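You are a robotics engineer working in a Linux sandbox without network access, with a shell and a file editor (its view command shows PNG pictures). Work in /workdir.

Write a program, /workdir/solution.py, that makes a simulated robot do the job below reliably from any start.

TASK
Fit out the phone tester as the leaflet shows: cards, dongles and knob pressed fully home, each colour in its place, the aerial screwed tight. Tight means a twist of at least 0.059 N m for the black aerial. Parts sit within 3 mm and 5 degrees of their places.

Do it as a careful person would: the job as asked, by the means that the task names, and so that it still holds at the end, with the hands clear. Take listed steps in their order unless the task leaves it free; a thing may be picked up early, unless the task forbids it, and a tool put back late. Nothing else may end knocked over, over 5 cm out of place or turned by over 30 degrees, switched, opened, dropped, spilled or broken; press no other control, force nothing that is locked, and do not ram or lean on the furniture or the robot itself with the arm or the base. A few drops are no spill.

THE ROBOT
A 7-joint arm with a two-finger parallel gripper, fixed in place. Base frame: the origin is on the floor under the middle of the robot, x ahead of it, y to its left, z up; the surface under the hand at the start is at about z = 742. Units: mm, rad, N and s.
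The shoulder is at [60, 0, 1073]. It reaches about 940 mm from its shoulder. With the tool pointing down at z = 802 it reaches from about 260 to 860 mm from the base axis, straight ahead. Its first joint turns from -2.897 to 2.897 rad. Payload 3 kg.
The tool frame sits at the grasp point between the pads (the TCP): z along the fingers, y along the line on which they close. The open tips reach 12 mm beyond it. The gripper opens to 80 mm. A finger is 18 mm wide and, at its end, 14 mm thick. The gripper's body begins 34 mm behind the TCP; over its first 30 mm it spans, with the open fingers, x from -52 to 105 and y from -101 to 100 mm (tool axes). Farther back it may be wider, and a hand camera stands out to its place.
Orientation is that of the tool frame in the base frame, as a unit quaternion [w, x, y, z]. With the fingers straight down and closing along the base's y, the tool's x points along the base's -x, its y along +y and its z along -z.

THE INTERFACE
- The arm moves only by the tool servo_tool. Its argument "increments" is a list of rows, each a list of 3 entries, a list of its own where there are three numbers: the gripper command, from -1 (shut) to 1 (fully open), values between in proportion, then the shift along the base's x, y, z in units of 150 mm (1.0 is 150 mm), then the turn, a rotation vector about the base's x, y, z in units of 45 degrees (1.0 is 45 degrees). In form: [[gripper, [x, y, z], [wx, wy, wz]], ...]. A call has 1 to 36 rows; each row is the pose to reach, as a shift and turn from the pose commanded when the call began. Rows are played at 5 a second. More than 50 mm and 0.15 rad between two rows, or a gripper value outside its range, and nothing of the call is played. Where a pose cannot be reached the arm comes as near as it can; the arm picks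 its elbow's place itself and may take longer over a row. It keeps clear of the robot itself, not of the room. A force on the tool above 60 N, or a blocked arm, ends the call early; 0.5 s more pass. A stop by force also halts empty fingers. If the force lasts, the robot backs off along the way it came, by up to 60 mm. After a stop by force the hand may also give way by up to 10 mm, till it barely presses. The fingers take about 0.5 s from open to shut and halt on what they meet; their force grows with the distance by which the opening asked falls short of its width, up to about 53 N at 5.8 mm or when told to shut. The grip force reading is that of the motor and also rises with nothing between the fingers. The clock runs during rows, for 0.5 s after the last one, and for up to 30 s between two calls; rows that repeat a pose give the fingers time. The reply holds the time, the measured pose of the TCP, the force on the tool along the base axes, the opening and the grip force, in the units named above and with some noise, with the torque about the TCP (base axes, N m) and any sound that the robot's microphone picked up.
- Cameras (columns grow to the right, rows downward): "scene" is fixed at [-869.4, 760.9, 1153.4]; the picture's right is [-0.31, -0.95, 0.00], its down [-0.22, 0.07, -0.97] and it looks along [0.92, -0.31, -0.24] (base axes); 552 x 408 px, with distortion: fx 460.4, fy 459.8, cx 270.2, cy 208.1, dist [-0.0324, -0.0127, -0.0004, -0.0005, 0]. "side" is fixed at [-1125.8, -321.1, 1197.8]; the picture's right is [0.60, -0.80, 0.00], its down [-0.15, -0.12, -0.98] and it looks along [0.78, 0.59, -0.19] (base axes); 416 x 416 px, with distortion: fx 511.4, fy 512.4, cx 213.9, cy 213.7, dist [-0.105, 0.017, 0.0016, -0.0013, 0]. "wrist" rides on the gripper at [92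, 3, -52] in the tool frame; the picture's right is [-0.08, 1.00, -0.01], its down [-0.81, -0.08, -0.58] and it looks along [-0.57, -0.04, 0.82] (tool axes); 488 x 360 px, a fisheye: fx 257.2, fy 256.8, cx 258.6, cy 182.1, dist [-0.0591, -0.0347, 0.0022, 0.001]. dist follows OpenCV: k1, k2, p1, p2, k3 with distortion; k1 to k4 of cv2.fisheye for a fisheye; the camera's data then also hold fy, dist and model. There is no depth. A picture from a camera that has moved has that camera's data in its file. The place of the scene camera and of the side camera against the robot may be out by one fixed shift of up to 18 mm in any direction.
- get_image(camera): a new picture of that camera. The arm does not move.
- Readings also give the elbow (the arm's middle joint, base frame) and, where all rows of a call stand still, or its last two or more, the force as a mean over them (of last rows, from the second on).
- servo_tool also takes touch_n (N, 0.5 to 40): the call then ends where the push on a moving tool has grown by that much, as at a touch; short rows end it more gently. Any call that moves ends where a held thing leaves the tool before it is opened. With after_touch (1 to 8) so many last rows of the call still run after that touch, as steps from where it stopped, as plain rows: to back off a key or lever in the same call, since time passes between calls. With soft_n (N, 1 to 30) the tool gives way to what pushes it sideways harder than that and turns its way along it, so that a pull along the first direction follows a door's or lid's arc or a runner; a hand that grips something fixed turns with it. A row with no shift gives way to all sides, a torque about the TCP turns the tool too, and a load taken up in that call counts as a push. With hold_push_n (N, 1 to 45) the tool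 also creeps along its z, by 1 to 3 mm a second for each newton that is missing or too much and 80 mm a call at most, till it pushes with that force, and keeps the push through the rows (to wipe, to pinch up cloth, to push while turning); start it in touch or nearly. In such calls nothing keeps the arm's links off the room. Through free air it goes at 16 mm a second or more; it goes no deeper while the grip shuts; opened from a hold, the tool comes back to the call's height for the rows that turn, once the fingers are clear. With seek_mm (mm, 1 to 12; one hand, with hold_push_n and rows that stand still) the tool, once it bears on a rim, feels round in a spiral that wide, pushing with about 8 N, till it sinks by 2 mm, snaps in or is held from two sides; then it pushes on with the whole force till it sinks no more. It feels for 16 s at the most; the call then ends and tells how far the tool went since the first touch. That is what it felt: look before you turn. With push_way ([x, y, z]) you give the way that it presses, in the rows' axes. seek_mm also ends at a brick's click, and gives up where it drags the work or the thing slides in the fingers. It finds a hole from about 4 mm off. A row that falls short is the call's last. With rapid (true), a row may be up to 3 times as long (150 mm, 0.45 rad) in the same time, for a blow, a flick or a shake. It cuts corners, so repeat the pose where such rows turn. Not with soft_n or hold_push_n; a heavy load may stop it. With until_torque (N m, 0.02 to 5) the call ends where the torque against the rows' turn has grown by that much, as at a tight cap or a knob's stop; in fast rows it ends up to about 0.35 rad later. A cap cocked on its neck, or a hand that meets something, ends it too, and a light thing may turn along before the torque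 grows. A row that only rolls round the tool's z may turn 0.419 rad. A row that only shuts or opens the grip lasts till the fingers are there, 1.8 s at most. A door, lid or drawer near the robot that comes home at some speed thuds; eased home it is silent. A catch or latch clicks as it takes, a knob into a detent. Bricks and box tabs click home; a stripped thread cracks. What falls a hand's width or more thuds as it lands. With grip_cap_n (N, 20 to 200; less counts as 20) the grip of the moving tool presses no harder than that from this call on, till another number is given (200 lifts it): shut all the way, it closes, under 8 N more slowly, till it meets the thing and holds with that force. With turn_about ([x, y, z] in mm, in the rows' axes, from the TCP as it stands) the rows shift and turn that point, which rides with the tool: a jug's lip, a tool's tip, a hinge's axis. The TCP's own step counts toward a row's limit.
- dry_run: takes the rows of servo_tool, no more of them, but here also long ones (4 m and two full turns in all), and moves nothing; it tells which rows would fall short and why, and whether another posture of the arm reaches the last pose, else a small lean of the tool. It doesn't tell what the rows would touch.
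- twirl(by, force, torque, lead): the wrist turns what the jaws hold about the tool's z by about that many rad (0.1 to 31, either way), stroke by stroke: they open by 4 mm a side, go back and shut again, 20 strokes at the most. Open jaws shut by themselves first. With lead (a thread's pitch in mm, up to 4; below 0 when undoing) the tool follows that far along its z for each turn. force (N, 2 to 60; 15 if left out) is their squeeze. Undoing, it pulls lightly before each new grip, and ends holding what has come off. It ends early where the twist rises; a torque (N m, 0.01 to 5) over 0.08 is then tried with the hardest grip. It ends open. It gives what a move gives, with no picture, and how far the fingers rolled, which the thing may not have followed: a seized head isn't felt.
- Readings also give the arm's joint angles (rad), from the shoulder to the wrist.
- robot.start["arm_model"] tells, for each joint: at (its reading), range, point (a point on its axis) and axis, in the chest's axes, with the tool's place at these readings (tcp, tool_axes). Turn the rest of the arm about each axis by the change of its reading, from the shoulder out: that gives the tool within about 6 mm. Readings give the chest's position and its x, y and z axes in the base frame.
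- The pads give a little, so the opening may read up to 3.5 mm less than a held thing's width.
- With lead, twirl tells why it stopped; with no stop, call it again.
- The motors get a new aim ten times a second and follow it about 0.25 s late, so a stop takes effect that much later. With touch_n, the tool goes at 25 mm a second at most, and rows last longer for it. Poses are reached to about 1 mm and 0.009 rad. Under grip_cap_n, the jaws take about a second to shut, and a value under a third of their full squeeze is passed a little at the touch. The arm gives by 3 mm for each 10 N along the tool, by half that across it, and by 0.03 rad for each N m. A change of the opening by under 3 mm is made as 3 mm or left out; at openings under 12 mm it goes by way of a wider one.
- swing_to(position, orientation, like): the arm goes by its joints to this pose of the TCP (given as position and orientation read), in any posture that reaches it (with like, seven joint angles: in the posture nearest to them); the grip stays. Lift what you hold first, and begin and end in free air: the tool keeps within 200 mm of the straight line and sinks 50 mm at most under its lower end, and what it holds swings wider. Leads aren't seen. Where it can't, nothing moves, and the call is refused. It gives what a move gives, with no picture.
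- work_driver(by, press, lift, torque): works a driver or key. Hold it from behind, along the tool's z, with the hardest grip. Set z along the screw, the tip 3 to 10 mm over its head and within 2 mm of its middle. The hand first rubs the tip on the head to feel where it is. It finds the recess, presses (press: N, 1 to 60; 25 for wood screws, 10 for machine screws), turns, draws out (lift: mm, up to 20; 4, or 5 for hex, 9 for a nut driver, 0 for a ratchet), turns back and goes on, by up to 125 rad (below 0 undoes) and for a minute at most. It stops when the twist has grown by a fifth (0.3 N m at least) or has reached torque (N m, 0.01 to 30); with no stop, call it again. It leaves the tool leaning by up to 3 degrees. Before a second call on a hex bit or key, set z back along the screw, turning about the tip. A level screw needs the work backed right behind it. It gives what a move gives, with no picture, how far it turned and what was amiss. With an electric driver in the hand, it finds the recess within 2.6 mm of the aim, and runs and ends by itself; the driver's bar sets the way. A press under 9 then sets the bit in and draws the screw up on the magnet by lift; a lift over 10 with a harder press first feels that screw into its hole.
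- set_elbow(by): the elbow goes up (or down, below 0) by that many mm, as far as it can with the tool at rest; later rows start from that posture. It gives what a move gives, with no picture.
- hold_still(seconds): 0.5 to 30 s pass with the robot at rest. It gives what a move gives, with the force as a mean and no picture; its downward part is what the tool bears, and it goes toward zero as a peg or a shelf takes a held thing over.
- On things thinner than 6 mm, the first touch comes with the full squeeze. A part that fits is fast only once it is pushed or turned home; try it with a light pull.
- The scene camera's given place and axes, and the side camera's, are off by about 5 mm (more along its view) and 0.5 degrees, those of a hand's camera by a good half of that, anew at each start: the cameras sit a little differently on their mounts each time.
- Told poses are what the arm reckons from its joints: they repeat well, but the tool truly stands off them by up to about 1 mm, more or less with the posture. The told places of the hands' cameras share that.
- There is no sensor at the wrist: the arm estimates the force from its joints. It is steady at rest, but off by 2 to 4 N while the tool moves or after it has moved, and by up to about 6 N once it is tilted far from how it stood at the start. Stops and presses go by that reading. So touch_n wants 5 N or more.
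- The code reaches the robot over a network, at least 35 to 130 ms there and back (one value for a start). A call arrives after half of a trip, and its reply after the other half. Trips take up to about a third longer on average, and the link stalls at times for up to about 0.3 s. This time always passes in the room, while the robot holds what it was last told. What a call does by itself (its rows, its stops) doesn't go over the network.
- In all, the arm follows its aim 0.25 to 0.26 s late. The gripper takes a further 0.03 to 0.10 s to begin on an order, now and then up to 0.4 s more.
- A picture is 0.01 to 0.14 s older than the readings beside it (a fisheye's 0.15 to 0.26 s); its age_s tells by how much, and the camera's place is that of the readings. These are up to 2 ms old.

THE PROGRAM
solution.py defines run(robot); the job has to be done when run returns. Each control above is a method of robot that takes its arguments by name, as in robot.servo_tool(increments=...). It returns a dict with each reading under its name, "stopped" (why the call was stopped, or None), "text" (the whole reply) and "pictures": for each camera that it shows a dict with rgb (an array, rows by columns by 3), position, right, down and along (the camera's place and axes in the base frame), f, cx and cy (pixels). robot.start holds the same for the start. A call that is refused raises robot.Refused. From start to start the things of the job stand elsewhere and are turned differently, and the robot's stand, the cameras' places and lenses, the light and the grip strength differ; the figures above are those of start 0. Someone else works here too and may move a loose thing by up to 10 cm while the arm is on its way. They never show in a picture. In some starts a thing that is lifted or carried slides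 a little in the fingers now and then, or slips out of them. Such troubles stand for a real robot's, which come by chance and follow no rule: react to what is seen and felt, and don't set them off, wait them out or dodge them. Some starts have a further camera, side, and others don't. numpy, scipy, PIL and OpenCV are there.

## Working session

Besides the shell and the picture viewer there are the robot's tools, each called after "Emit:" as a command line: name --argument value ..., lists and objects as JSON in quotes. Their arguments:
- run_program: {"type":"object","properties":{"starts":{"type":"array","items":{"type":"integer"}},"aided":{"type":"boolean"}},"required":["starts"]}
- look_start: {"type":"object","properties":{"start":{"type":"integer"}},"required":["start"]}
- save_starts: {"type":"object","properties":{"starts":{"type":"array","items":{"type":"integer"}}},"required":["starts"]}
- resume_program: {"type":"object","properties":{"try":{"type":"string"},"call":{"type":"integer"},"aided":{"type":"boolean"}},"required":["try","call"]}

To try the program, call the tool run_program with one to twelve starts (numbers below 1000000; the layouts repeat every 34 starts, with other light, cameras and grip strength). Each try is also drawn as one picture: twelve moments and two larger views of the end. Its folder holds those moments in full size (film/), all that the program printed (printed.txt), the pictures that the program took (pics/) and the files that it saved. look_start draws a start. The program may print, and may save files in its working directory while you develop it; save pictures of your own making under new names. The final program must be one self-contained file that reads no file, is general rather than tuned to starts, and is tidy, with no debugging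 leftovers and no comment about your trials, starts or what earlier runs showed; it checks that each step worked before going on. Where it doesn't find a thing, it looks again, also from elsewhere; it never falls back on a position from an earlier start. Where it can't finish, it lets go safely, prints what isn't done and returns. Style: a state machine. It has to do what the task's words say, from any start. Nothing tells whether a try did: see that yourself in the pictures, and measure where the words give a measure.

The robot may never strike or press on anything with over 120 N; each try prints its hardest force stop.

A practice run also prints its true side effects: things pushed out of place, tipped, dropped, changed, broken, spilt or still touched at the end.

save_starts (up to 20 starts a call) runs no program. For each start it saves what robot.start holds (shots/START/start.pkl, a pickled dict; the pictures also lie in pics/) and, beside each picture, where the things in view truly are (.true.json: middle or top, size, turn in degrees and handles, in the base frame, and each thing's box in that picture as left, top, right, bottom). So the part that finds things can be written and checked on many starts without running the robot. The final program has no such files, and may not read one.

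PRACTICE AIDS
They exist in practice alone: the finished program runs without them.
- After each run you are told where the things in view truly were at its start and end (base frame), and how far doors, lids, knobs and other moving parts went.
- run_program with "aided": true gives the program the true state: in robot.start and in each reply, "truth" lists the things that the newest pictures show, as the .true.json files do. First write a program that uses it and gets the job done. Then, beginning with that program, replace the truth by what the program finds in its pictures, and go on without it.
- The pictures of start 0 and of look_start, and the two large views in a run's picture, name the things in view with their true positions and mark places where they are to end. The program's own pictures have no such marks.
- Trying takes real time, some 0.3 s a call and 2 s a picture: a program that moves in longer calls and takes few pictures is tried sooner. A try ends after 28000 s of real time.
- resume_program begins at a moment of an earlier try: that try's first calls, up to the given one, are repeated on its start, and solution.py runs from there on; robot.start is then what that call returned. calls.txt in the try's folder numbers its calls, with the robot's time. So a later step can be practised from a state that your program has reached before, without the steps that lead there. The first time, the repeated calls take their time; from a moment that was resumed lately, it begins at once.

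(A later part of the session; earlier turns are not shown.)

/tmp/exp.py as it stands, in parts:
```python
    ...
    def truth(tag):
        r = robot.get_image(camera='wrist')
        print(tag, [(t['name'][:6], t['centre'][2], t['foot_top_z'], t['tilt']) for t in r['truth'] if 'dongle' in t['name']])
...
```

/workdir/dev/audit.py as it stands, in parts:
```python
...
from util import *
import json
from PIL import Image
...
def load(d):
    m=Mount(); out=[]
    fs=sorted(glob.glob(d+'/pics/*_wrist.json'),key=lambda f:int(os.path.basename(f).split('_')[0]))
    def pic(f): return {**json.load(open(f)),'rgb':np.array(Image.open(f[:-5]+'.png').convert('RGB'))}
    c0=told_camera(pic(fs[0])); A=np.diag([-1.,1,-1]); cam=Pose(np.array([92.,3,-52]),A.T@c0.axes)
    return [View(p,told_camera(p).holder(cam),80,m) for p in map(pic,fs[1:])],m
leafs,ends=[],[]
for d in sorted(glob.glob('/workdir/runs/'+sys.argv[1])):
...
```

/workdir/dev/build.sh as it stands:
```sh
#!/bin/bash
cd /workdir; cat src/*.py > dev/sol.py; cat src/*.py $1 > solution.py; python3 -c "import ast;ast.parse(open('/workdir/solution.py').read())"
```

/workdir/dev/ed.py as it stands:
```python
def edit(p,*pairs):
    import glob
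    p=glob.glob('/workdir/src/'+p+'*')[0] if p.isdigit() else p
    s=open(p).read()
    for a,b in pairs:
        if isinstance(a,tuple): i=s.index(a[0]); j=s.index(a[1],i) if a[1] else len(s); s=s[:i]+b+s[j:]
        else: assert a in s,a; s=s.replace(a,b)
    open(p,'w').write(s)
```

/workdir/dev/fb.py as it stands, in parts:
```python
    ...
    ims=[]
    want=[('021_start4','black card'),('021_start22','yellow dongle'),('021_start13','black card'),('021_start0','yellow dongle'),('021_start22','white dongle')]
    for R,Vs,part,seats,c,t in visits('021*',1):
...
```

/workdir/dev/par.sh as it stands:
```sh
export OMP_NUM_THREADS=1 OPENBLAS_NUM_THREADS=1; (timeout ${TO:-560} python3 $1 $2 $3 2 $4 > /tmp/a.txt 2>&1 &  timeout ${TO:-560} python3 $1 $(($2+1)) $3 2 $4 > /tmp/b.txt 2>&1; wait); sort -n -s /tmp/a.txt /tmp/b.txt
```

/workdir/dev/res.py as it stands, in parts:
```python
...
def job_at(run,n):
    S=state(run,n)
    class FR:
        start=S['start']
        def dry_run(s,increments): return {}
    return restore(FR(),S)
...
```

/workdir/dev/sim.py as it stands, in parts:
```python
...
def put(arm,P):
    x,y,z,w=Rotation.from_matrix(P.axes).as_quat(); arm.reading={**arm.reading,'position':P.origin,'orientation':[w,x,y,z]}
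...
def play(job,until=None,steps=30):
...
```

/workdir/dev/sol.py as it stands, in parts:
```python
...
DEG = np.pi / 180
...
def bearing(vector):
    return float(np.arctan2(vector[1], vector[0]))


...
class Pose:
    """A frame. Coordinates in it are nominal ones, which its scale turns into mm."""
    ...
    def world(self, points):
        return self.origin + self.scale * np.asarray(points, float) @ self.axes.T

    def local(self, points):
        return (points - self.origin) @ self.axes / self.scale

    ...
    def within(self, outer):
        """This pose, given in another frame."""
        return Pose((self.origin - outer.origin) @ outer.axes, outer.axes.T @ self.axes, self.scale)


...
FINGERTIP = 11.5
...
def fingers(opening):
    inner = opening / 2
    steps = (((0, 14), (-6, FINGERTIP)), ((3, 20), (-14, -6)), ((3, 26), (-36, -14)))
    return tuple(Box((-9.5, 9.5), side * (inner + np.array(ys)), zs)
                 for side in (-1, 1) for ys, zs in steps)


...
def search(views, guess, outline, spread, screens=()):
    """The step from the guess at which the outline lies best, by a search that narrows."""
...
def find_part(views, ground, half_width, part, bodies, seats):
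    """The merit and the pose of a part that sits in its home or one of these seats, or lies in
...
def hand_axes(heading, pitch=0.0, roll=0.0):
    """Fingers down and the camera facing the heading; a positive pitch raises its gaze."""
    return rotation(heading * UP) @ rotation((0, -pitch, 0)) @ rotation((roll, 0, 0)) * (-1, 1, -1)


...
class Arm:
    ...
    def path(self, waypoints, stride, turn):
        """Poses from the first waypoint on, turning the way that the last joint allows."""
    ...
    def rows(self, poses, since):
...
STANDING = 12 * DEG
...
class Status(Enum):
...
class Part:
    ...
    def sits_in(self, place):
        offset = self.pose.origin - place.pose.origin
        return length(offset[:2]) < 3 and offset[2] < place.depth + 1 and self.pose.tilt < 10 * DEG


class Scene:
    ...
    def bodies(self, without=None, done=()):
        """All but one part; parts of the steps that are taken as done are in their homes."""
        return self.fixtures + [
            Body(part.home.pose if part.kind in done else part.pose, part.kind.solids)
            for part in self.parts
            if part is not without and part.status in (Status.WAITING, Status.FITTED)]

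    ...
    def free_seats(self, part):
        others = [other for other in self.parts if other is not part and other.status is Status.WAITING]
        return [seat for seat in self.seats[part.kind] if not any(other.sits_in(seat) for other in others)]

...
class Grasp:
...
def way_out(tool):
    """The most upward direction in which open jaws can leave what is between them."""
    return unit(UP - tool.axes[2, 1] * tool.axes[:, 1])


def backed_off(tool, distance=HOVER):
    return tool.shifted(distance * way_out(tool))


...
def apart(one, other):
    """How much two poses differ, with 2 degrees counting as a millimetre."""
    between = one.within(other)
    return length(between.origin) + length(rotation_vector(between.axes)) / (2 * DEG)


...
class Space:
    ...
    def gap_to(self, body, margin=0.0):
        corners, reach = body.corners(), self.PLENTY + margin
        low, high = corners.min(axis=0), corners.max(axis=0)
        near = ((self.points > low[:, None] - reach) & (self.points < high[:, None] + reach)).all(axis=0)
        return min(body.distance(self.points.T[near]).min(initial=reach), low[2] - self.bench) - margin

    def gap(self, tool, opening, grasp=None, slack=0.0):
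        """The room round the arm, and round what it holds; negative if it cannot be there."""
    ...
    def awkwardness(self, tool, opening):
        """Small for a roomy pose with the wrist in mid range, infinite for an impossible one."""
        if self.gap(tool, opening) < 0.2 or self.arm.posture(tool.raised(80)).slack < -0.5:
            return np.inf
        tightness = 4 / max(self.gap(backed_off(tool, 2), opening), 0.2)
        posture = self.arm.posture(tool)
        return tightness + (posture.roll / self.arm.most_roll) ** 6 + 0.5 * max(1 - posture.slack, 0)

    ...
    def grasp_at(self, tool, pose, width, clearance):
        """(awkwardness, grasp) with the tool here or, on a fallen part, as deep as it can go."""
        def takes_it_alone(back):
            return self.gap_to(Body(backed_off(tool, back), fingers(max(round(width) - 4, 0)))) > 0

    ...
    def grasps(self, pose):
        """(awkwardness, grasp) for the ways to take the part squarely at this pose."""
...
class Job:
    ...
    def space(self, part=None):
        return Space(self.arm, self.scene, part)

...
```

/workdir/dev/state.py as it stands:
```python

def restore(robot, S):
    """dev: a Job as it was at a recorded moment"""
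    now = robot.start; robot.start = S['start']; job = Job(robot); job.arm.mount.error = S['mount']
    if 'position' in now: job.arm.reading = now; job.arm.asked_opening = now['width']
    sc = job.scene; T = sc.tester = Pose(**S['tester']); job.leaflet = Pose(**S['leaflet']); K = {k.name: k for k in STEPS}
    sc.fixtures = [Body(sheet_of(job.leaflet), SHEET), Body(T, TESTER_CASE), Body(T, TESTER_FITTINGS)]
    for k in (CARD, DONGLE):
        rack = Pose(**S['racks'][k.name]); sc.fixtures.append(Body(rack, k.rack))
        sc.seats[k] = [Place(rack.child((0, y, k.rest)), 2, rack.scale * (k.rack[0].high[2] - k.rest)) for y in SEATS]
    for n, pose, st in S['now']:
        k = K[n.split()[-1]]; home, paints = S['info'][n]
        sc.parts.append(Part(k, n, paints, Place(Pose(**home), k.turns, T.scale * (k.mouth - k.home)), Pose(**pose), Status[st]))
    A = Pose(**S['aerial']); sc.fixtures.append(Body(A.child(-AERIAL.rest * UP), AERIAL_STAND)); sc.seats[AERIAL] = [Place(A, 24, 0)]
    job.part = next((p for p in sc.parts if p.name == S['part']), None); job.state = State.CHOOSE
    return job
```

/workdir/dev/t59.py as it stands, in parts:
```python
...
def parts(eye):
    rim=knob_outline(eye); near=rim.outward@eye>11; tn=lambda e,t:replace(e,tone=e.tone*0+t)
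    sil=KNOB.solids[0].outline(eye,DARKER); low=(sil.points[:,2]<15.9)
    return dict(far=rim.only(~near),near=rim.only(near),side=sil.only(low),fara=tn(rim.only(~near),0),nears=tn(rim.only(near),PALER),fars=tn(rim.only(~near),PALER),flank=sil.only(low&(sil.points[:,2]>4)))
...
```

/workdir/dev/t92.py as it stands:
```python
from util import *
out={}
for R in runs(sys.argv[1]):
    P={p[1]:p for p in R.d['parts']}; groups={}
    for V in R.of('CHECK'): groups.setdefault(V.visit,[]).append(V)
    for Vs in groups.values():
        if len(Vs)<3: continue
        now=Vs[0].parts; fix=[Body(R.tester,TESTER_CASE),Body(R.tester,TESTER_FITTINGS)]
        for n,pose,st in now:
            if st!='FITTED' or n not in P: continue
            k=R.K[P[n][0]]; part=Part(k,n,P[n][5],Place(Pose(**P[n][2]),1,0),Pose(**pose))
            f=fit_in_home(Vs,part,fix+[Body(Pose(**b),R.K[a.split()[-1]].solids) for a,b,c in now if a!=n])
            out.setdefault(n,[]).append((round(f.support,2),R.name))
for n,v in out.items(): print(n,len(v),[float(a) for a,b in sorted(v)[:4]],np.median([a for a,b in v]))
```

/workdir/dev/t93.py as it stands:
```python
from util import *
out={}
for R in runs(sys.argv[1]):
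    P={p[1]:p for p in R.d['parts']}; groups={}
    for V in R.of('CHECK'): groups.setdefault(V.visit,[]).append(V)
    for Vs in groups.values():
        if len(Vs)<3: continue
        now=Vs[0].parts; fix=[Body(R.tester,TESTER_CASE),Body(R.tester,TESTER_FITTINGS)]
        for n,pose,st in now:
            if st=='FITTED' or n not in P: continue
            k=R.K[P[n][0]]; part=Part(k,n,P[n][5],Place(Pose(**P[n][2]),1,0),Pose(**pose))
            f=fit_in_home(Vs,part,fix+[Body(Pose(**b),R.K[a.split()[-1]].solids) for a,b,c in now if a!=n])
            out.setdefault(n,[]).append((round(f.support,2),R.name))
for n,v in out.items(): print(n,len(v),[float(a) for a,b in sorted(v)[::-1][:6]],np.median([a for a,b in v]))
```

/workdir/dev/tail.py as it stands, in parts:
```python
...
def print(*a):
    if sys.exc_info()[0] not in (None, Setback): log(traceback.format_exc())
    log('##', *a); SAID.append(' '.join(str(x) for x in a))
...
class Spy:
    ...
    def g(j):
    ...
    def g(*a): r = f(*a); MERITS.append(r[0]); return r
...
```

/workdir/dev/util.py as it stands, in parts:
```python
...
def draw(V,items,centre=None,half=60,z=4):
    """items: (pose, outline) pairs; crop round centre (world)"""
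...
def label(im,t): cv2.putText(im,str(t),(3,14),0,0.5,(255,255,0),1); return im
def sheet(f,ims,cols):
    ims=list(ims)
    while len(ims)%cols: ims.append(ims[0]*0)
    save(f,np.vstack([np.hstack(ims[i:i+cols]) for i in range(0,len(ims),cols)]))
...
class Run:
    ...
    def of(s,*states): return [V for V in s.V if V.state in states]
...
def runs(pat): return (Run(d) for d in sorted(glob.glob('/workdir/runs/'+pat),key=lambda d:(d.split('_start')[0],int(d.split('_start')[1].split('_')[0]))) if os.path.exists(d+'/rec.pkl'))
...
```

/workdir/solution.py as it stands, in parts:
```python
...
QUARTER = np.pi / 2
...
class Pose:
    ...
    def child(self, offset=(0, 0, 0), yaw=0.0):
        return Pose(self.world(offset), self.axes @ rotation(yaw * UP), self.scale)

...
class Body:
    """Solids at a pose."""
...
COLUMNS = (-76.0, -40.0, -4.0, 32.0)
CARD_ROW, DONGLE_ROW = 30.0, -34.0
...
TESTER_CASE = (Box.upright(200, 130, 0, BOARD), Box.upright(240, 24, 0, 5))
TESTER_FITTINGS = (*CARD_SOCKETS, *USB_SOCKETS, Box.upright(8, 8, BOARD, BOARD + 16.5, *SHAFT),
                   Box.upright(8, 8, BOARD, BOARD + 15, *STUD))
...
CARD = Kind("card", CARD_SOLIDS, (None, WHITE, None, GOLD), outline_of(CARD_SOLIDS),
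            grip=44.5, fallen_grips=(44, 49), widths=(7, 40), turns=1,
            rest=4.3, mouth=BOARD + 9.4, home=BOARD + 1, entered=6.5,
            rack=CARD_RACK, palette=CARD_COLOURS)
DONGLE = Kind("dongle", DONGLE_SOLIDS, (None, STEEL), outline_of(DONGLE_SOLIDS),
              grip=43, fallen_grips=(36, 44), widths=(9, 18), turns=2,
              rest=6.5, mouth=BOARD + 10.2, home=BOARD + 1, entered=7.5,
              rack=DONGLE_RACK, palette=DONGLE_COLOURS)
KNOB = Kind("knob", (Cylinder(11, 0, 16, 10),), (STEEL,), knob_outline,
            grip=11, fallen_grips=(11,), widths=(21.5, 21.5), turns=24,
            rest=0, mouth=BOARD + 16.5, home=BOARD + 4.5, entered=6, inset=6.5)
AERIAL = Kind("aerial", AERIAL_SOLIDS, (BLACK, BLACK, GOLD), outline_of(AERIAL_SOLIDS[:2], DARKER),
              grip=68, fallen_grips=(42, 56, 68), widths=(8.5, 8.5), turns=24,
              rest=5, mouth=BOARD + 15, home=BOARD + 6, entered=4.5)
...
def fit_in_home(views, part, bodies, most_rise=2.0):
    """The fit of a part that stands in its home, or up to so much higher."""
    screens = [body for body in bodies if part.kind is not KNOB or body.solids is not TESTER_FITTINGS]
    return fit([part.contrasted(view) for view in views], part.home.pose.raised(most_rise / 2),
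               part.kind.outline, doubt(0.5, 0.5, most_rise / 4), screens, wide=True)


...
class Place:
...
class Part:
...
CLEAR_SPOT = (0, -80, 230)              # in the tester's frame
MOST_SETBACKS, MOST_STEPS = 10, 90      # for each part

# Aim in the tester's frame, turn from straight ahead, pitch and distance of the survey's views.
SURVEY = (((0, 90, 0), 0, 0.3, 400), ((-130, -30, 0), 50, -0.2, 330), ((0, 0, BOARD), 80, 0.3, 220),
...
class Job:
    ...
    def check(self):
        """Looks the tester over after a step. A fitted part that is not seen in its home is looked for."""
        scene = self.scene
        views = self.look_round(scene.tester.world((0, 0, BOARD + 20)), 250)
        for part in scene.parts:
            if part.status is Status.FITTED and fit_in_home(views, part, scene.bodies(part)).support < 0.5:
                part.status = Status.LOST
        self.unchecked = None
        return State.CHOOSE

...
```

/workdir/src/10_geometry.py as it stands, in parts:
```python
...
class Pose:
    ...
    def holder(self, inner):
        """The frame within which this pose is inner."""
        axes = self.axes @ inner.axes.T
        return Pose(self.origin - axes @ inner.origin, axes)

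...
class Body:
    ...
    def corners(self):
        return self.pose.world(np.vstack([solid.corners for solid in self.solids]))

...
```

```bash
cd /workdir/dev && python3 - <<'E'
from ed import edit
edit('60',('''        cost = self.awkwardness(deepest, opening) if takes_it_alone(back) else np.inf
''','''        cost = self.awkwardness(deepest, opening)
        if cost < np.inf and not takes_it_alone(back):
            cost = np.inf
'''))
E
cd .. && dev/build.sh && cd dev && sed "s/st!='FITTED' or/st=='FITTED' or/; s/sorted(v)\[:4\]/sorted(v)[::-1][:6]/" t92.py > t93.py && python3 t93.py '0[45][14]*'; grep -n "yellow dongle get_i\|plan yellow\|plan purple" ../runs/044_start235/log.txt | cut -c1-120; cat > t94.py <<'E'
from res import *
src=open('audit.py').read(); exec(src[src.index('import json'):src.index('leafs,ends')])
Vs,m=load('/workdir/runs/042_start235'); ns=sorted(int(os.path.basename(f).split('_')[0]) for f in glob.glob('/workdir/runs/042_start235/pics/*_wrist.json'))[1:]
D=pickle.load(open('/workdir/runs/044_start235/rec.pkl','rb')); n=[r['n'] for r in D['rec'] if r['part']=='yellow dongle' and r['state']=='CARRY'][0]
job=job_at('044_start235',n); m.error=job.arm.mount.error; p=job.part; T=job.scene.tester; print(n,[(q.name,q.status.name) for q in job.scene.parts[4:8]])
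V=[Vs[ns.index(k)] for k in (297,300,303,306,309,313)]
merit,pose=find_part(V,replace(T,origin=np.append(p.home.pose.origin[:2],T.origin[2])),65,p,job.scene.bodies(),job.scene.free_seats(p))
print(merit,T.local(pose.origin),pose.tilt/DEG); p.pose,p.status=pose,Status.WAITING
from sim import play,put
put(job.arm,Pose(T.world((0,-60,170)),hand_axes(bearing(T.origin-job.arm.shoulder))))
print([(round(c,1),g.width.__round__(),g.held.origin.round()) for c,g in job.space(p).grasps(pose)[:5]]); print(play(job,lambda j:p.sits_in(p.home),6))
E
python3 t94.py
```

```text
yellow dongle 7 [0.47, 0.45, 0.39, 0.38, 0.37, 0.33] 0.38
purple dongle 7 [0.46, 0.45, 0.45, 0.43, 0.42, 0.41] 0.43
white dongle 7 [0.58, 0.55, 0.53, 0.52, 0.49, 0.47] 0.52
orange dongle 7 [0.53, 0.5, 0.49, 0.47, 0.45, 0.45] 0.47
knob 14 [0.32, 0.31, 0.31, 0.31, 0.29, 0.29] 0.275
aerial 21 [0.11, 0.11, 0.11, 0.1, 0.09, 0.08] 0.07
164:#> plan purple dongle pitch 0 w 9  home cpu 8
192:#> plan yellow dongle pitch 35 w 18  home cpu 7
195:211 PICK yellow dongle get_i
201:218 CARRY yellow dongle get_i
218 [('yellow dongle', 'HELD'), ('purple dongle', 'FITTED'), ('white dongle', 'WAITING'), ('orange dongle', 'WAITING')]
1.2317616151157 [-79.62 -34.1   36.63] 40.27466328815297
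[(np.float64(5.9), 18, array([-18.,   0.,  32.])), (np.float64(5.9), 18, array([-17.,   0.,  33.])), (np.float64(5.9), 18, array([-16.,   0.,  33.])), (np.float64(5.9), 18, array([-20.,   0.,  31.])), (np.float64(5.9), 18, array([-14.,   0.,  34.]))]
['yellow dongle:-30E']
```

```bash
cd /workdir/dev; python3 - <<'E'
from util import *
v=[]
for R in runs('0[45][14]*'):
    T=R.tester; Vs=R.of('SURVEY')[2:5]
    if len(Vs)<3 or not R.d['parts']: continue
    for x in COLUMNS:
        H=T.child((x,CARD_ROW,CARD.home),QUARTER); v.append(fit_in_home(Vs,Part(CARD,'',None,Place(H,1,0),H),[Body(T,TESTER_CASE),Body(T,TESTER_FITTINGS)]).support)
print('absent cards',len(v),np.sort(v)[::-1][:6],np.median(v))
from ed import edit
edit('70',('''MOST_SETBACKS, MOST_STEPS = 10, 90      # for each part
''','''MOST_SETBACKS, MOST_STEPS = 10, 90      # for each part
LEAST_SUPPORT = {CARD: 0.58, DONGLE: 0.65, KNOB: 0.42, AERIAL: 0.4}     # an empty socket has edges too
'''),
('''            if part.status is Status.FITTED and fit_in_home(views, part, scene.bodies(part)).support < 0.5:
''','''            if (part.status is Status.FITTED
                    and fit_in_home(views, part, scene.bodies(part)).support < LEAST_SUPPORT[part.kind]):
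'''))
E
cd .. && dev/build.sh && cd dev && python3 res.py 044_start235 218 <<'E'
def setup(job):
    p=job.part; p.pose,p.status=p.home.pose,Status.LOST; job.unchecked=DONGLE
E
```

```text
absent cards 60 [0.41 0.4  0.4  0.39 0.38 0.38] 0.28322916666666664
```

Emit:
resume_program --try "042_start235" --call 257 --aided true

```text
start 235: the program ran to its end; ended at 1077 s after 353 calls; force stops 0; side effects: none; picture: runs/052_start235/film.png
truly, at the start (base frame, mm): green test card middle [573.0, 453.0, 767.0], turned 52.0 degrees; red test card middle [515.0, 380.0, 767.0], turned 52.0 degrees; black test card middle [602.0, 489.0, 767.0], turned -128.0 degrees; blue test card middle [545.0, 417.0, 767.0], turned 52.0 degrees; yellow dongle middle [892.0, 259.0, 770.0], turned -128.0 degrees; purple dongle middle [834.0, 186.0, 770.0], turned -128.0 degrees; white dongle middle [805.0, 149.0, 770.0], turned 52.0 degrees; orange dongle middle [863.0, 223.0, 770.0], turned 52.0 degrees; black aerial middle [660.0, 201.0, 783.0], turned -38.0 degrees; silver knob middle [438.0, 392.0, 746.0], turned 26.0 degrees
truly, at the end (base frame, mm): green test card middle [679.0, 404.0, 791.0], turned -38.0 degrees; red test card middle [707.0, 382.0, 790.0], turned -38.0 degrees; black test card middle [736.0, 359.0, 790.0], turned -38.0 degrees; blue test card middle [765.0, 336.0, 791.0], turned -38.0 degrees; yellow dongle middle [637.0, 352.0, 791.0], turned -38.0 degrees; purple dongle middle [668.0, 331.0, 791.0], turned 141.0 degrees; white dongle middle [695.0, 308.0, 790.0], turned -38.0 degrees; orange dongle middle [724.0, 285.0, 790.0], turned -38.0 degrees; black aerial middle [802.0, 314.0, 810.0], turned 145.0 degrees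; silver knob middle [760.0, 261.0, 777.0], turned 41.0 degrees; tester leaflet middle [952.0, 501.0, 879.0], turned -43.0 degrees; duster middle [982.0, 99.0, 759.0], its own corners [[1015.0, 87.0, 739.0], [1012.0, 182.0, 739.0], [1046.0, 139.0, 759.0], [940.0, 3.0, 739.0]], 19% lying open
0 setbacks;  ['The tester is fitted out.']
```

```bash
cd /workdir && dev/build.sh; d=$(ls -d runs/* | tail -1); echo $d; grep "^#" $d/log.txt | cut -c1-160
```

```text
runs/052_start235
#> found yellow dongle [-64.  -34.7  55.4] tilt 40 true (array([-0.4,  0.2,  0.1]), 39) [1.19]
#> plan yellow dongle pitch -2 w 18 shallow home cpu 1
#> plan white dongle pitch 0 w 9  home cpu 7
#> plan orange dongle pitch -23 w 9  home cpu 6
#> found purple dongle [-56.5 -35.7  58.5] tilt 29 true (array([ 0. , -0.4,  0.3]), 29) [1.23]
#> plan purple dongle pitch -2 w 18 shallow home cpu 1
#> plan knob pitch 0 w 22  home cpu 6
#> plan aerial pitch -5 w 9  home cpu 7
## The tester is fitted out.
```

```bash
cd /workdir/dev; grep "PICK yellow\|CARRY yellow" ../runs/052_start235/log.txt | cut -c1-150; python3 - <<'E'
from util import *
R=Run('/workdir/runs/052_start235')
Vs=[V for V in R.V if V.part in('yellow dongle','purple dongle') and V.state in('PICK','CARRY')]
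sheet('/workdir/v/a.png',[label(draw(V,[],z=1),(V.n,V.state,V.part)) for V in Vs],2)
for V in Vs: print(V.n,[(k,R.tester.local(np.array(t['centre'])).round(1),t.get('tilt')) for k,t in V.truth.items() if k in('yellow dongle','purple dongle')])
V=Vs[1]; tool=V.pose.holder(V.held); P=[Pose(**b) for a,b,c in V.parts if a=='purple dongle'][0]
print(tool.local(Body(P,DONGLE.solids[:1]).corners()).round(1)[1::2])
E
grep -n -A8 "def surface" ../src/10_geometry.py | tail -12
```

```text
20 PICK yellow dongle servo  t 444.6 [-55.2 -20.5 173.3]  F [-1.  -1.3 -0.3] w 47.6 q7 -1.88/-2.03 el -42  
22 PICK yellow dongle servo  t 447.1 [-52.4 -35.2 119.2]  F [-1.6 -2.4 -0.7] w 47.6 q7 -2.13/-2.10 el -64  
23 PICK yellow dongle get_i
24 PICK yellow dongle servo  t 448.4 [-52.4 -35.2 119.2]  F [-1.2 -2.5 -0.7] w 29.6 q7 -2.13/-2.10 el -64  
25 PICK yellow dongle servo touch_n t 450.7 [-52.3 -35.3  87.4]  F [-1.2 -1.8  0.4] w 29.6 q7 -2.15/-2.11 el -64  
26 PICK yellow dongle servo  t 451.9 [-52.3 -35.3  87.5]  F [-1.4 -1.9  0.6] w 29.6 q7 -2.14/-2.09 el -65  
27 PICK yellow dongle servo  t 453.1 [-52.2 -35.4  87.5]  F [-1.3 -1.9  0.4] w 29.6 q7 -2.14/-2.10 el -65  
28 PICK yellow dongle servo touch_n t 455.6 [-52.6 -34.8  79.7]  F [-1.5 -1.3  0.7] w 29.6 q7 -2.14/-2.09 el -63  
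29 PICK yellow dongle servo  t 456.8 [-52.6 -34.6  79.7]  F [-1.6 -0.6  0.6] w 17.4 q7 -2.14/-2.09 el -63  
30 PICK yellow dongle servo touch_n t 459.4 [-52.  -34.9  94.3]  F [-0.9 -1.8 -1.4] w 17.4 q7 -2.13/-2.09 el -64  {'heard': 'pop'}
31 PICK yellow dongle servo  t 461.0 [-52.8 -35.  119.1] foot[-3.9 -0.5 49. ] F [ 0.2 -1.9 -0.3] w 17.4 q7 -2.13/-2.11 el -65  
33 CARRY yellow dongle servo  t 463.6 [-83.  -34.5 107.7] foot[ 0.   0.1 29.2] F [-1.6 -1.1 -0.9] w 17.4 q7 -1.72/-1.91 el -40  
34 CARRY yellow dongle get_i
211-                yield radius * way + height * UP, way * radius * QUARTER * self.half[2] / count
212-
--
237:    def surface(self, spacing=5.0):
238-        return self.pose.world(np.vstack([solid.surface(spacing) for solid in self.solids]))
239-
240-    def distance(self, points):
241-        points = self.pose.local(points)
242-        return self.pose.scale * np.min([solid.distance(points) for solid in self.solids], axis=0)
243-
244-    def entry(self, eye, rays, margin=0.0):
245-        eye, rays = self.pose.local(eye), rays @ self.pose.axes / self.pose.scaleTraceback (most recent call last):
  File "<stdin>", line 2, in <module>
  File "/workdir/dev/util.py", line 32, in __init__
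    s.mount=Mount(); s.mount.error=D['mount']; s.cam=told_camera(st['pictures']['wrist']).within(tool_pose(st))
                                                                 ~~~~~~~~~~~~~~^^^^^^^^^
KeyError: 'wrist'
```

View /workdir/v/a.png

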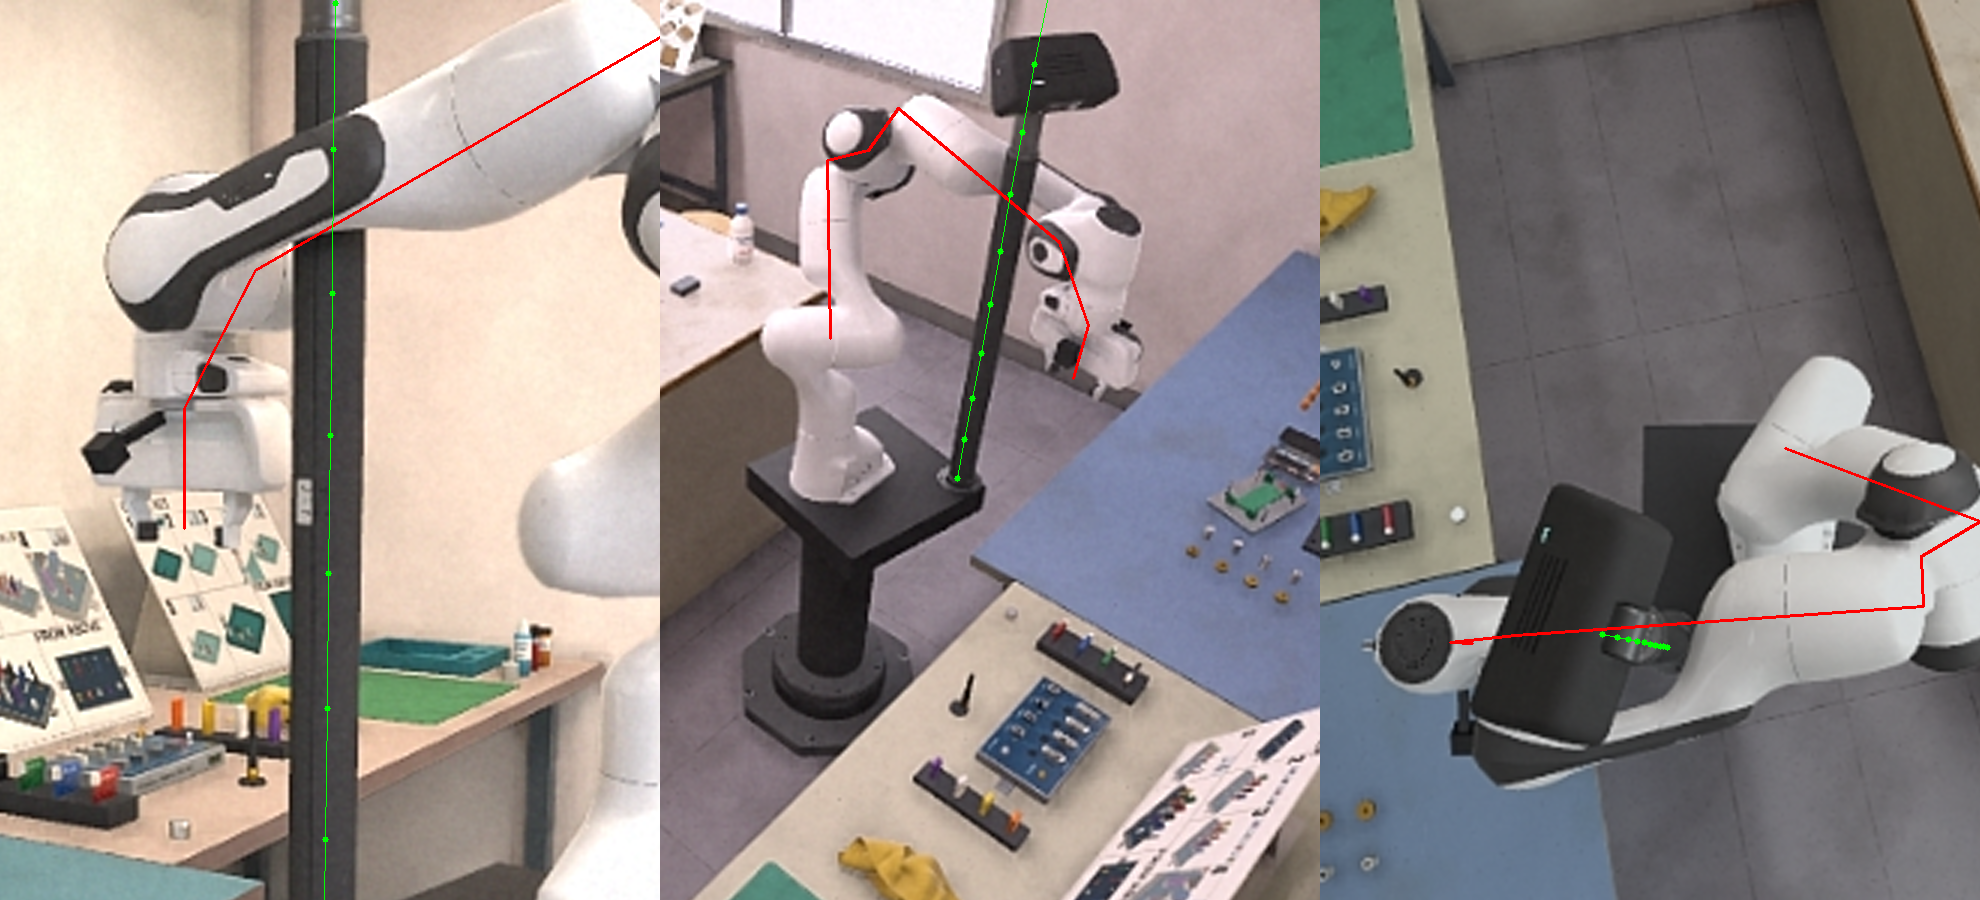

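```bash
cd /workdir/dev && python3 - <<'E'
from ed import edit
edit('60',(('    def grasp_at','    def grasps'),'''    def grasp_at(self, tool, pose, width, clearance):
        """(awkwardness, grasp) with the tool here or, on a fallen part, as deep as it can go."""
        opening, bite = round(width) + clearance, np.abs(way_out(tool) @ tool.axes) @ (9, 0, FINGERTIP)
        back = int(bite - 1) if pose.tilt > STANDING else 0
        while back > 0 and self.gap(backed_off(tool, back - 1), opening) > 0.3:
            back -= 1
        tool, bite = backed_off(tool, back), bite - back
        failures = sum(apart(pose.holder(held), tool) < 6 for held in self.part.misgrips)
        cost = self.awkwardness(tool, opening) + max(3 - bite, 0) + 2 * failures ** 2
        if cost < np.inf:       # nothing else may come between the jaws as they shut
            room = self.gap_to(Body(backed_off(tool, 2), fingers(max(round(width) - 4, 0))))
            cost += 2 / room if room > 0.2 else np.inf
        return cost, Grasp(self.part.kind, pose.within(tool), width, opening, bite)

'''))
edit('70',('{CARD: 0.58,','{CARD: 0.55,'))
E
cd .. && dev/build.sh && cd dev && python3 t94.py | tail -2 && python3 res.py 044_start235 218 <<'E'
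def setup(job):
    p=job.part; p.pose,p.status=p.home.pose,Status.LOST; job.unchecked=DONGLE
    job.scene.fixtures+=[Body(q.pose,q.kind.solids) for q in job.scene.parts[6:]]; del job.scene.parts[6:]
E
```

```text
[(np.float64(6.8), 18, array([-24.,   0.,  28.])), (np.float64(6.9), 18, array([-22.,   0.,  29.])), (np.float64(6.9), 18, array([24., -0., 28.])), (np.float64(7.0), 18, array([22., -0., 29.])), (np.float64(7.0), 18, array([-21.,   0.,  30.]))]
['yellow dongle:-40E']
```

Emit:
resume_program --try "042_start235" --call 257 --aided true

```text
start 235: the program ran to its end; ended at 514 s after 68 calls; force stops 0; side effects: none; picture: runs/053_start235/film.png
truly, at the start (base frame, mm): green test card middle [573.0, 453.0, 767.0], turned 52.0 degrees; red test card middle [515.0, 380.0, 767.0], turned 52.0 degrees; black test card middle [602.0, 489.0, 767.0], turned -128.0 degrees; blue test card middle [545.0, 417.0, 767.0], turned 52.0 degrees; yellow dongle middle [892.0, 259.0, 770.0], turned -128.0 degrees; purple dongle middle [834.0, 186.0, 770.0], turned -128.0 degrees; white dongle middle [805.0, 149.0, 770.0], turned 52.0 degrees; orange dongle middle [863.0, 223.0, 770.0], turned 52.0 degrees; black aerial middle [660.0, 201.0, 783.0], turned -38.0 degrees; silver knob middle [438.0, 392.0, 746.0], turned 26.0 degrees
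truly, at the end (base frame, mm): green test card middle [679.0, 404.0, 791.0], turned -38.0 degrees; red test card middle [707.0, 382.0, 790.0], turned -38.0 degrees; black test card middle [736.0, 359.0, 790.0], turned -38.0 degrees; blue test card middle [765.0, 336.0, 791.0], turned -38.0 degrees; yellow dongle middle [639.0, 353.0, 790.0], turned -38.0 degrees; purple dongle middle [667.0, 330.0, 790.0], turned 142.0 degrees; white dongle middle [805.0, 149.0, 770.0], turned 52.0 degrees; orange dongle middle [863.0, 223.0, 770.0], turned 52.0 degrees; black aerial middle [660.0, 201.0, 783.0], turned -38.0 degrees; silver knob middle [438.0, 392.0, 746.0], turned 26.0 degrees; tester leaflet middle [952.0, 501.0, 879.0], turned -43.0 degrees; duster middle [982.0, 99.0, 759.0], its own corners [[1015.0, 87.0, 739.0], [1012.0, 182.0, 739.0], [1046.0, 139.0, 759.0], [940.0, 3.0, 739.0]], 19% lying open
0 setbacks;  ['The tester is fitted out.']
```

```bash
cd /workdir && dev/build.sh; d=$(ls -d runs/* | tail -1); echo $d; grep "^#\|pop" $d/log.txt | cut -c1-160
```

```text
runs/053_start235
#> found yellow dongle [-64.  -34.6  55.2] tilt 40 true (array([-0.3,  0.3, -0.1]), 39) [1.19]
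#> plan yellow dongle pitch -40 w 18  home cpu 1
## The tester is fitted out.
```

```bash
cd /workdir/dev; grep "yellow dongle" ../runs/051_start1310/log.txt | grep -v "CHECK" | sed 's/ q7 [^ ]* el [^ ]*//; s/yellow dongle//; s/servo//; s/stopped in row//' | cut -c1-125 | head -32; echo; grep "knob" ../runs/051_start1332/log.txt | sed 's/ q7 [^ ]* el [^ ]*//; s/knob//; s/servo//; s/stopped in row//' | cut -c1-125 | awk '/FIND/{exit} {print}' | sed -n '1,2p;7,40p'
```

```text
#> plan  pitch -7 w 9  home cpu 7
136 PICK    t 243.5 [ 41.4  11.  208.2]  F [-0.3 -0.4 -0.9] w 38.6  
138 PICK    t 246.3 [179.6   3.9  85.8]  F [ 0.4  0.  -0.1] w 38.6  
139 PICK  get_i
140 PICK    t 247.8 [179.7   3.9  85.8]  F [ 0.2 -0.5  0.1] w 20.7  
141 PICK   touch_n t 250.2 [180.9   3.6  51.4]  F [1.2 0.7 0.1] w 20.7  
142 PICK    t 251.5 [180.3   4.4  51.3]  F [ 0.3  0.7 -1. ] w 20.7  
143 PICK    t 252.7 [180.1   3.   51.4]  F [ 0.8 -0.1 -0.4] w 20.7  
144 PICK    t 253.9 [180.1   3.   51.4]  F [ 0.8 -0.  -0.4] w 9.4  
145 PICK    t 255.8 [180.5   3.9  86.1] foot[259.8  39.2  13.3] F [ 1.  -0.1 -1. ] w 7.8  
147 CARRY    t 259.8 [-78.8 -34.7 102.4] foot[-0.1  0.2 29.6] F [ 0.8  0.5 -1.2] w 7.8  
148 CARRY  get_i
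149 INSERT   touch_n t 261.7 [-78.5 -34.9  95.4] foot[ 0.1 -0.1 22.6] F [ 0.3 -2.8  8.2] w 7.8  5: the force on the tool chan
## INSERT : the hand met something
150 RECOVER    t 263.7 [-78.1 -34.2 130.1] foot[ 0.6  0.7 57.3] F [ 1.5  0.5 -0.3] w 7.8  
152 CARRY    t 265.5 [-78.6 -34.7 102.2] foot[-0.  -0.1 29.4] F [ 0.3  0.5 -0.8] w 7.8  
153 CARRY  get_i
#> slid  [13.4  0.3  2.3] [-0.  12.7 -0. ]
154 INSERT   touch_n t 267.0 [-78.4 -32.7  97.2] foot[ 0.5  7.7 24.7] F [ 0.1  1.7 -0.4] w 7.8  3: the force on the tool chan
## INSERT : the hand met something
155 RECOVER    t 269.0 [-78.6 -33.  132.7] foot[ 0.3  7.3 60.1] F [ 1.  -0.3 -0.8] w 7.8  
157 CARRY    t 270.9 [-78.5 -35.1 101.8] foot[ 0.3 -0.2 29. ] F [ 1.2 -0.2 -1.7] w 7.8  
158 CARRY  get_i
159 INSERT   touch_n t 272.7 [-79.  -33.5  93.6] foot[-0.3  1.6 20.8] F [1.5 1.1 5.7] w 7.8  
160 INSERT    t 274.0 [-78.7 -33.   93. ] foot[ 0.1  1.8 20.2] F [-0.8  2.2  8.4] w 7.8  
161 INSERT    t 275.2 [-78.8 -33.4  93. ] foot[ 0.   1.8 20.2] F [ 0.2  3.3 13.2] w 7.8  
162 INSERT   touch_n t 277.2 [-78.9 -33.3  88.7] foot[-0.2  1.8 15.9] F [ 1.4  1.1 -0.2] w 7.8  7: the force on the tool chan
163 INSERT   touch_n t 278.4 [-78.9 -33.2  88.7] foot[-0.1  1.8 15.9] F [1.1 0.4 2.4] w 7.8  
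164 INSERT   touch_n t 279.6 [-78.9 -33.2  88.7] foot[-0.1  1.8 15.9] F [ 0.7 -0.9  6.4] w 7.8  {'heard': 'snap'}
165 INSERT   touch_n t 280.8 [-78.7 -33.2  88.6] foot[-0.1  1.8 15.8] F [-0.6 -1.3  9.9] w 7.8  
166 INSERT   touch_n t 282.1 [-78.8 -33.3  88.6] foot[-0.1  1.7 15.8] F [ 0.2 -1.9 13.2] w 7.8  
167 INSERT   touch_n t 283.3 [-78.7 -33.2  88.6] foot[ 0.   1.8 15.8] F [-0.  -2.9 16.9] w 7.8  

#> plan  pitch 0 w 22  home cpu 4
293 PICK    t 474.1 [-32.8  25.8 208.7]  F [-0.6 -3.2  0.6] w 51.9  
299 PICK    t 483.4 [ 156.6 -137.6   17.3]  F [-1.3 -0.3  2.6] w 33.9  
300 PICK    t 484.6 [ 156.8 -137.6   18.5]  F [-0.3 -0.1  0.9] w 33.9  
301 PICK    t 485.8 [ 156.8 -137.6   18.4]  F [-0.3 -0.1  0.8] w 21.3  
302 PICK    t 487.7 [ 155.9 -137.7   53. ] foot[  80.6 -107.     3.3] F [-1.3  0.3 -1.5] w 21.3  
304 CARRY    t 491.6 [ 75.3 -29.8  81.8] foot[ 0.   0.8 32.1] F [-1.7 -0.4 -0.4] w 21.3  
305 CARRY  get_i
306 INSERT   touch_n t 493.4 [ 75.9 -30.5  69.6] foot[ 0.4 -0.  19.9] F [ 0.4  0.  -1.3] w 21.3  
307 INSERT    t 494.6 [ 75.8 -30.5  69.6] foot[ 0.3 -0.  19.9] F [ 0.4 -0.  -1.3] w 21.3  
308 INSERT    t 495.8 [ 74.6 -31.   69.9] foot[-0.7 -0.5 20.2] F [-0.1 -1.9 -1.5] w 21.3  
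309 INSERT   touch_n t 498.4 [ 74.7 -30.6  59.1] foot[-0.6 -0.1  9.4] F [-1.3 -0.6  2.3] w 21.3  10: the force on the tool ch
310 INSERT   touch_n t 499.6 [ 74.7 -30.5  59.1] foot[-0.6 -0.   9.4] F [-2.1 -2.4  6.2] w 21.3  
311 INSERT   touch_n t 500.8 [ 74.7 -30.5  59.1] foot[-0.6 -0.   9.4] F [-2.8 -4.1  9.9] w 21.3  
312 INSERT   touch_n t 502.0 [ 74.7 -30.5  59.1] foot[-0.6 -0.   9.4] F [-3.4 -5.9 13.7] w 21.0  
313 INSERT    t 503.4 [ 74.7 -30.5  59.1] foot[-0.6 -0.   9.4] F [-1.5 -0.6  2.6] w 21.3  
314 INSERT   hold_push_n,seek_mm,push_way t 512.9 [ 67.8 -28.8  57.9] foot[-7.6  1.6  8.2] F [-0.8 -1.2  8.5] w 21.0  3: it s
315 INSERT   touch_n t 514.1 [ 67.8 -28.8  57.9] foot[-7.6  1.6  8.2] F [-0.3 -3.2  3.6] w 21.0  
316 INSERT   touch_n t 515.4 [ 67.8 -28.8  57.9] foot[-7.6  1.6  8.2] F [-1.  -5.   7.4] w 21.0  
317 INSERT   touch_n t 516.6 [ 67.8 -28.8  57.9] foot[-7.6  1.6  8.2] F [-1.7 -6.8 11.2] w 21.0  
318 INSERT   touch_n t 517.8 [ 67.8 -28.8  57.9] foot[-7.5  1.7  8.2] F [-1.2 -4.9 13.9] w 21.0  
319 INSERT   touch_n t 519.0 [ 67.8 -28.8  57.8] foot[-7.5  1.7  8.1] F [-2.  -6.7 17.7] w 21.0  
320 INSERT   touch_n t 520.2 [ 67.7 -28.8  57.8] foot[-7.6  1.7  8.1] F [-2.7 -8.4 21.4] w 21.0  
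321 INSERT   touch_n t 521.4 [ 67.7 -28.8  57.8] foot[-7.6  1.8  8.1] F [-1.8 -5.9 23.7] w 21.0  
322 INSERT   touch_n t 522.6 [ 67.6 -28.8  57.8] foot[-7.6  1.8  8.1] F [-2.5 -7.6 27.4] w 21.0  
323 INSERT   touch_n t 523.9 [ 67.5 -28.8  57.6] foot[-7.8  1.8  7.9] F [-2.8 -4.7 29.4] w 21.0  
324 INSERT   touch_n t 525.1 [ 62.2 -29.9  45.2] foot[-13.2   0.6  -4.5] F [-8.1  0.1 16.3] w 21.3  
325 INSERT    t 526.5 [ 62.2 -29.8  45.1] foot[-13.2   0.6  -4.6] F [-2.7 -0.2  2.2] w 21.3  
326 INSERT    t 527.9 [ 62.2 -29.8  45.1]  F [-1.8  0.4  0.3] w 34.2  
327 INSERT    t 529.5 [ 62.3 -29.6  80.1]  F [ 0.2 -0.4 -0.7] w 34.2  
```

```bash
cd /workdir/dev && TO=570 bash par.sh sim.py 13 34 | sed 's/ [a-z0-9]*(gap[^)]*)//g' | cut -c1-120
```

```text
13 70
14 d33:-32 38
15 69
16 46
17 70
18 d31:25E 58
19 62
20 54
21 53
22 d32:28E 46
23 d32:40E d23:20E lean4.0 29
24 32
25 62
26 39
27 d31:-30 31
28 45
29 d31:23E 52
30 70
31 d31:35E d23:15E lean1.0 65
32 58
```

```bash
cd /workdir/dev
cat > t95.py <<'E'
import glob,re,numpy as np,sys
tot=0; rows=[]
for f in sorted(glob.glob('/workdir/runs/0[345]*/log.txt')):
    if int(f.split('/')[-2][:3])<int(sys.argv[2]): continue
    cur=None
    for l in open(f):
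        if re.match(r'\d+ INSERT (\w+ )?'+sys.argv[1],l):
            m=re.search(r'foot\[([^\]]*)\]',l)
            if cur is None: cur=dict(run=f.split('/')[-2].replace('start',''),first=None,seek=None,snap=False); rows.append(cur)
            if not m: continue
            p=[float(x) for x in m.group(1).split()]; cur['end']=p
            if cur['first'] is None and 'changed by' in l: cur['first']=p
            if 'seek_mm' in l: cur['seek']=p,l.split('stopped in row')[-1][4:22]
            cur['snap']|='snap' in l
        else: cur=None
print(len(rows),'inserts;',sum(r['snap'] and not r['seek'] for r in rows),'straight; first heights',np.histogram([r['first'][2] for r in rows if r['first'] and not r['seek']],[-5,3,6,8,10,12,30])[0])
for r in rows:
    if r['seek'] and (len(sys.argv)<4 or not r['snap']) or not r['snap']: print(r['run'],r['first'],r['seek'],r.get('end'),r['snap'])
E
python3 t95.py knob 31; echo; python3 t95.py dongle 35 1; echo; python3 t95.py card 35 1
```

```text
72 inserts; 51 straight; first heights [45  0  1  3  0  0]
031_102 [-0.5, 0.2, 9.4] ([0.7, 0.7, 0.6], 'it sank and bears ') [0.9, 0.7, -0.5] True
031_69 [-0.0, 0.3, 10.0] ([2.3, 0.3, 1.0], 'it sank and bears ') [2.3, 0.8, -0.1] True
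031_71 [0.4, 0.1, 7.5] ([0.7, -0.3, -0.7], 'it sank and bears ') [0.7, -0.3, -0.7] True
031_75 [0.3, 0.4, 8.5] ([1.4, 0.4, 0.3], 'it sank and bears ') [1.6, 0.5, -1.1] True
032_77 [0.0, 0.3, 9.2] ([1.3, 1.3, 0.5], 'it sank and bears ') [1.6, 1.0, -0.7] True
032_78 [0.3, 0.4, 8.7] ([0.8, -0.5, 0.3], 'it sank and bears ') [1.2, -0.5, -0.9] True
032_82 [0.6, 0.7, 2.7] ([1.0, 1.0, 0.8], 'it sank and bears ') [1.0, 0.8, -0.5] True
032_83 [-0.6, 0.2, 8.6] ([0.6, 0.0, 0.7], 'it sank and bears ') [0.8, -0.2, -1.1] True
032_84 [0.3, -0.0, 9.1] ([-1.4, 0.1, 1.1], 'it sank and bears ') [-1.3, 0.2, -0.4] True
032_91 [0.3, 1.2, 9.7] ([1.1, -0.2, 1.1], 'it sank and bears ') [0.9, -0.2, -0.2] True
033_100 [-0.2, 0.2, 9.4] ([1.5, -0.1, -0.3], 'it sank and bears ') [1.5, -0.1, -0.3] True
033_95 [-0.0, 0.9, 9.2] ([1.0, 0.2, 0.3], 'it sank and bears ') [1.4, -0.0, -1.1] True
033_96 [0.5, 0.6, 8.8] ([1.3, -1.3, -0.4], 'it sank and bears ') [1.3, -1.3, -0.4] True
034_96 [0.3, 0.6, 8.7] ([1.8, -1.3, -0.5], 'it sank and bears ') [1.8, -1.3, -0.5] True
035_43 [0.5, -0.0, 9.1] ([1.6, -0.4, 0.4], 'it sank and bears ') [1.7, -0.5, -0.6] True
041_216 [0.4, -0.3, 9.4] ([5.8, -3.7, 8.0], 'INSERT knob servo ') [5.8, -3.7, 8.0] False
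051_1026 [-0.0, 0.8, 9.4] ([1.4, 0.2, -0.7], 'it sank and bears ') [1.4, 0.2, -0.7] True
051_1128 [-0.3, -0.4, 9.0] ([1.3, 0.3, -0.8], 'it sank and bears ') [1.3, 0.3, -0.8] True
051_1310 [-0.1, 0.9, 8.9] ([0.4, -0.4, -0.1], 'it sank and bears ') [0.8, -0.2, -1.2] True
051_1332 [-0.6, -0.1, 9.4] ([-7.6, 1.6, 8.2], 'it sank and bears ') [-13.2, 0.6, -4.6] False
051_1332 [-0.0, -0.5, 10.9] ([-2.1, 0.5, 2.7], 'it sank and bears ') [-2.8, 0.8, 0.4] True

108 inserts; 101 straight; first heights [ 4 27 64  6  0  3]
035_50 [-0.5, -0.4, 1.0] None [-0.5, -0.4, 1.0] False
051_1310 [0.1, -0.1, 22.6] None [0.1, -0.1, 22.6] False
051_1310 [0.5, 7.7, 24.7] None [0.5, 7.7, 24.7] False

101 inserts; 94 straight; first heights [17 19 50  7  1  0]
035_47 [0.2, -0.6, -0.6] None [0.2, -0.6, -0.6] False
```

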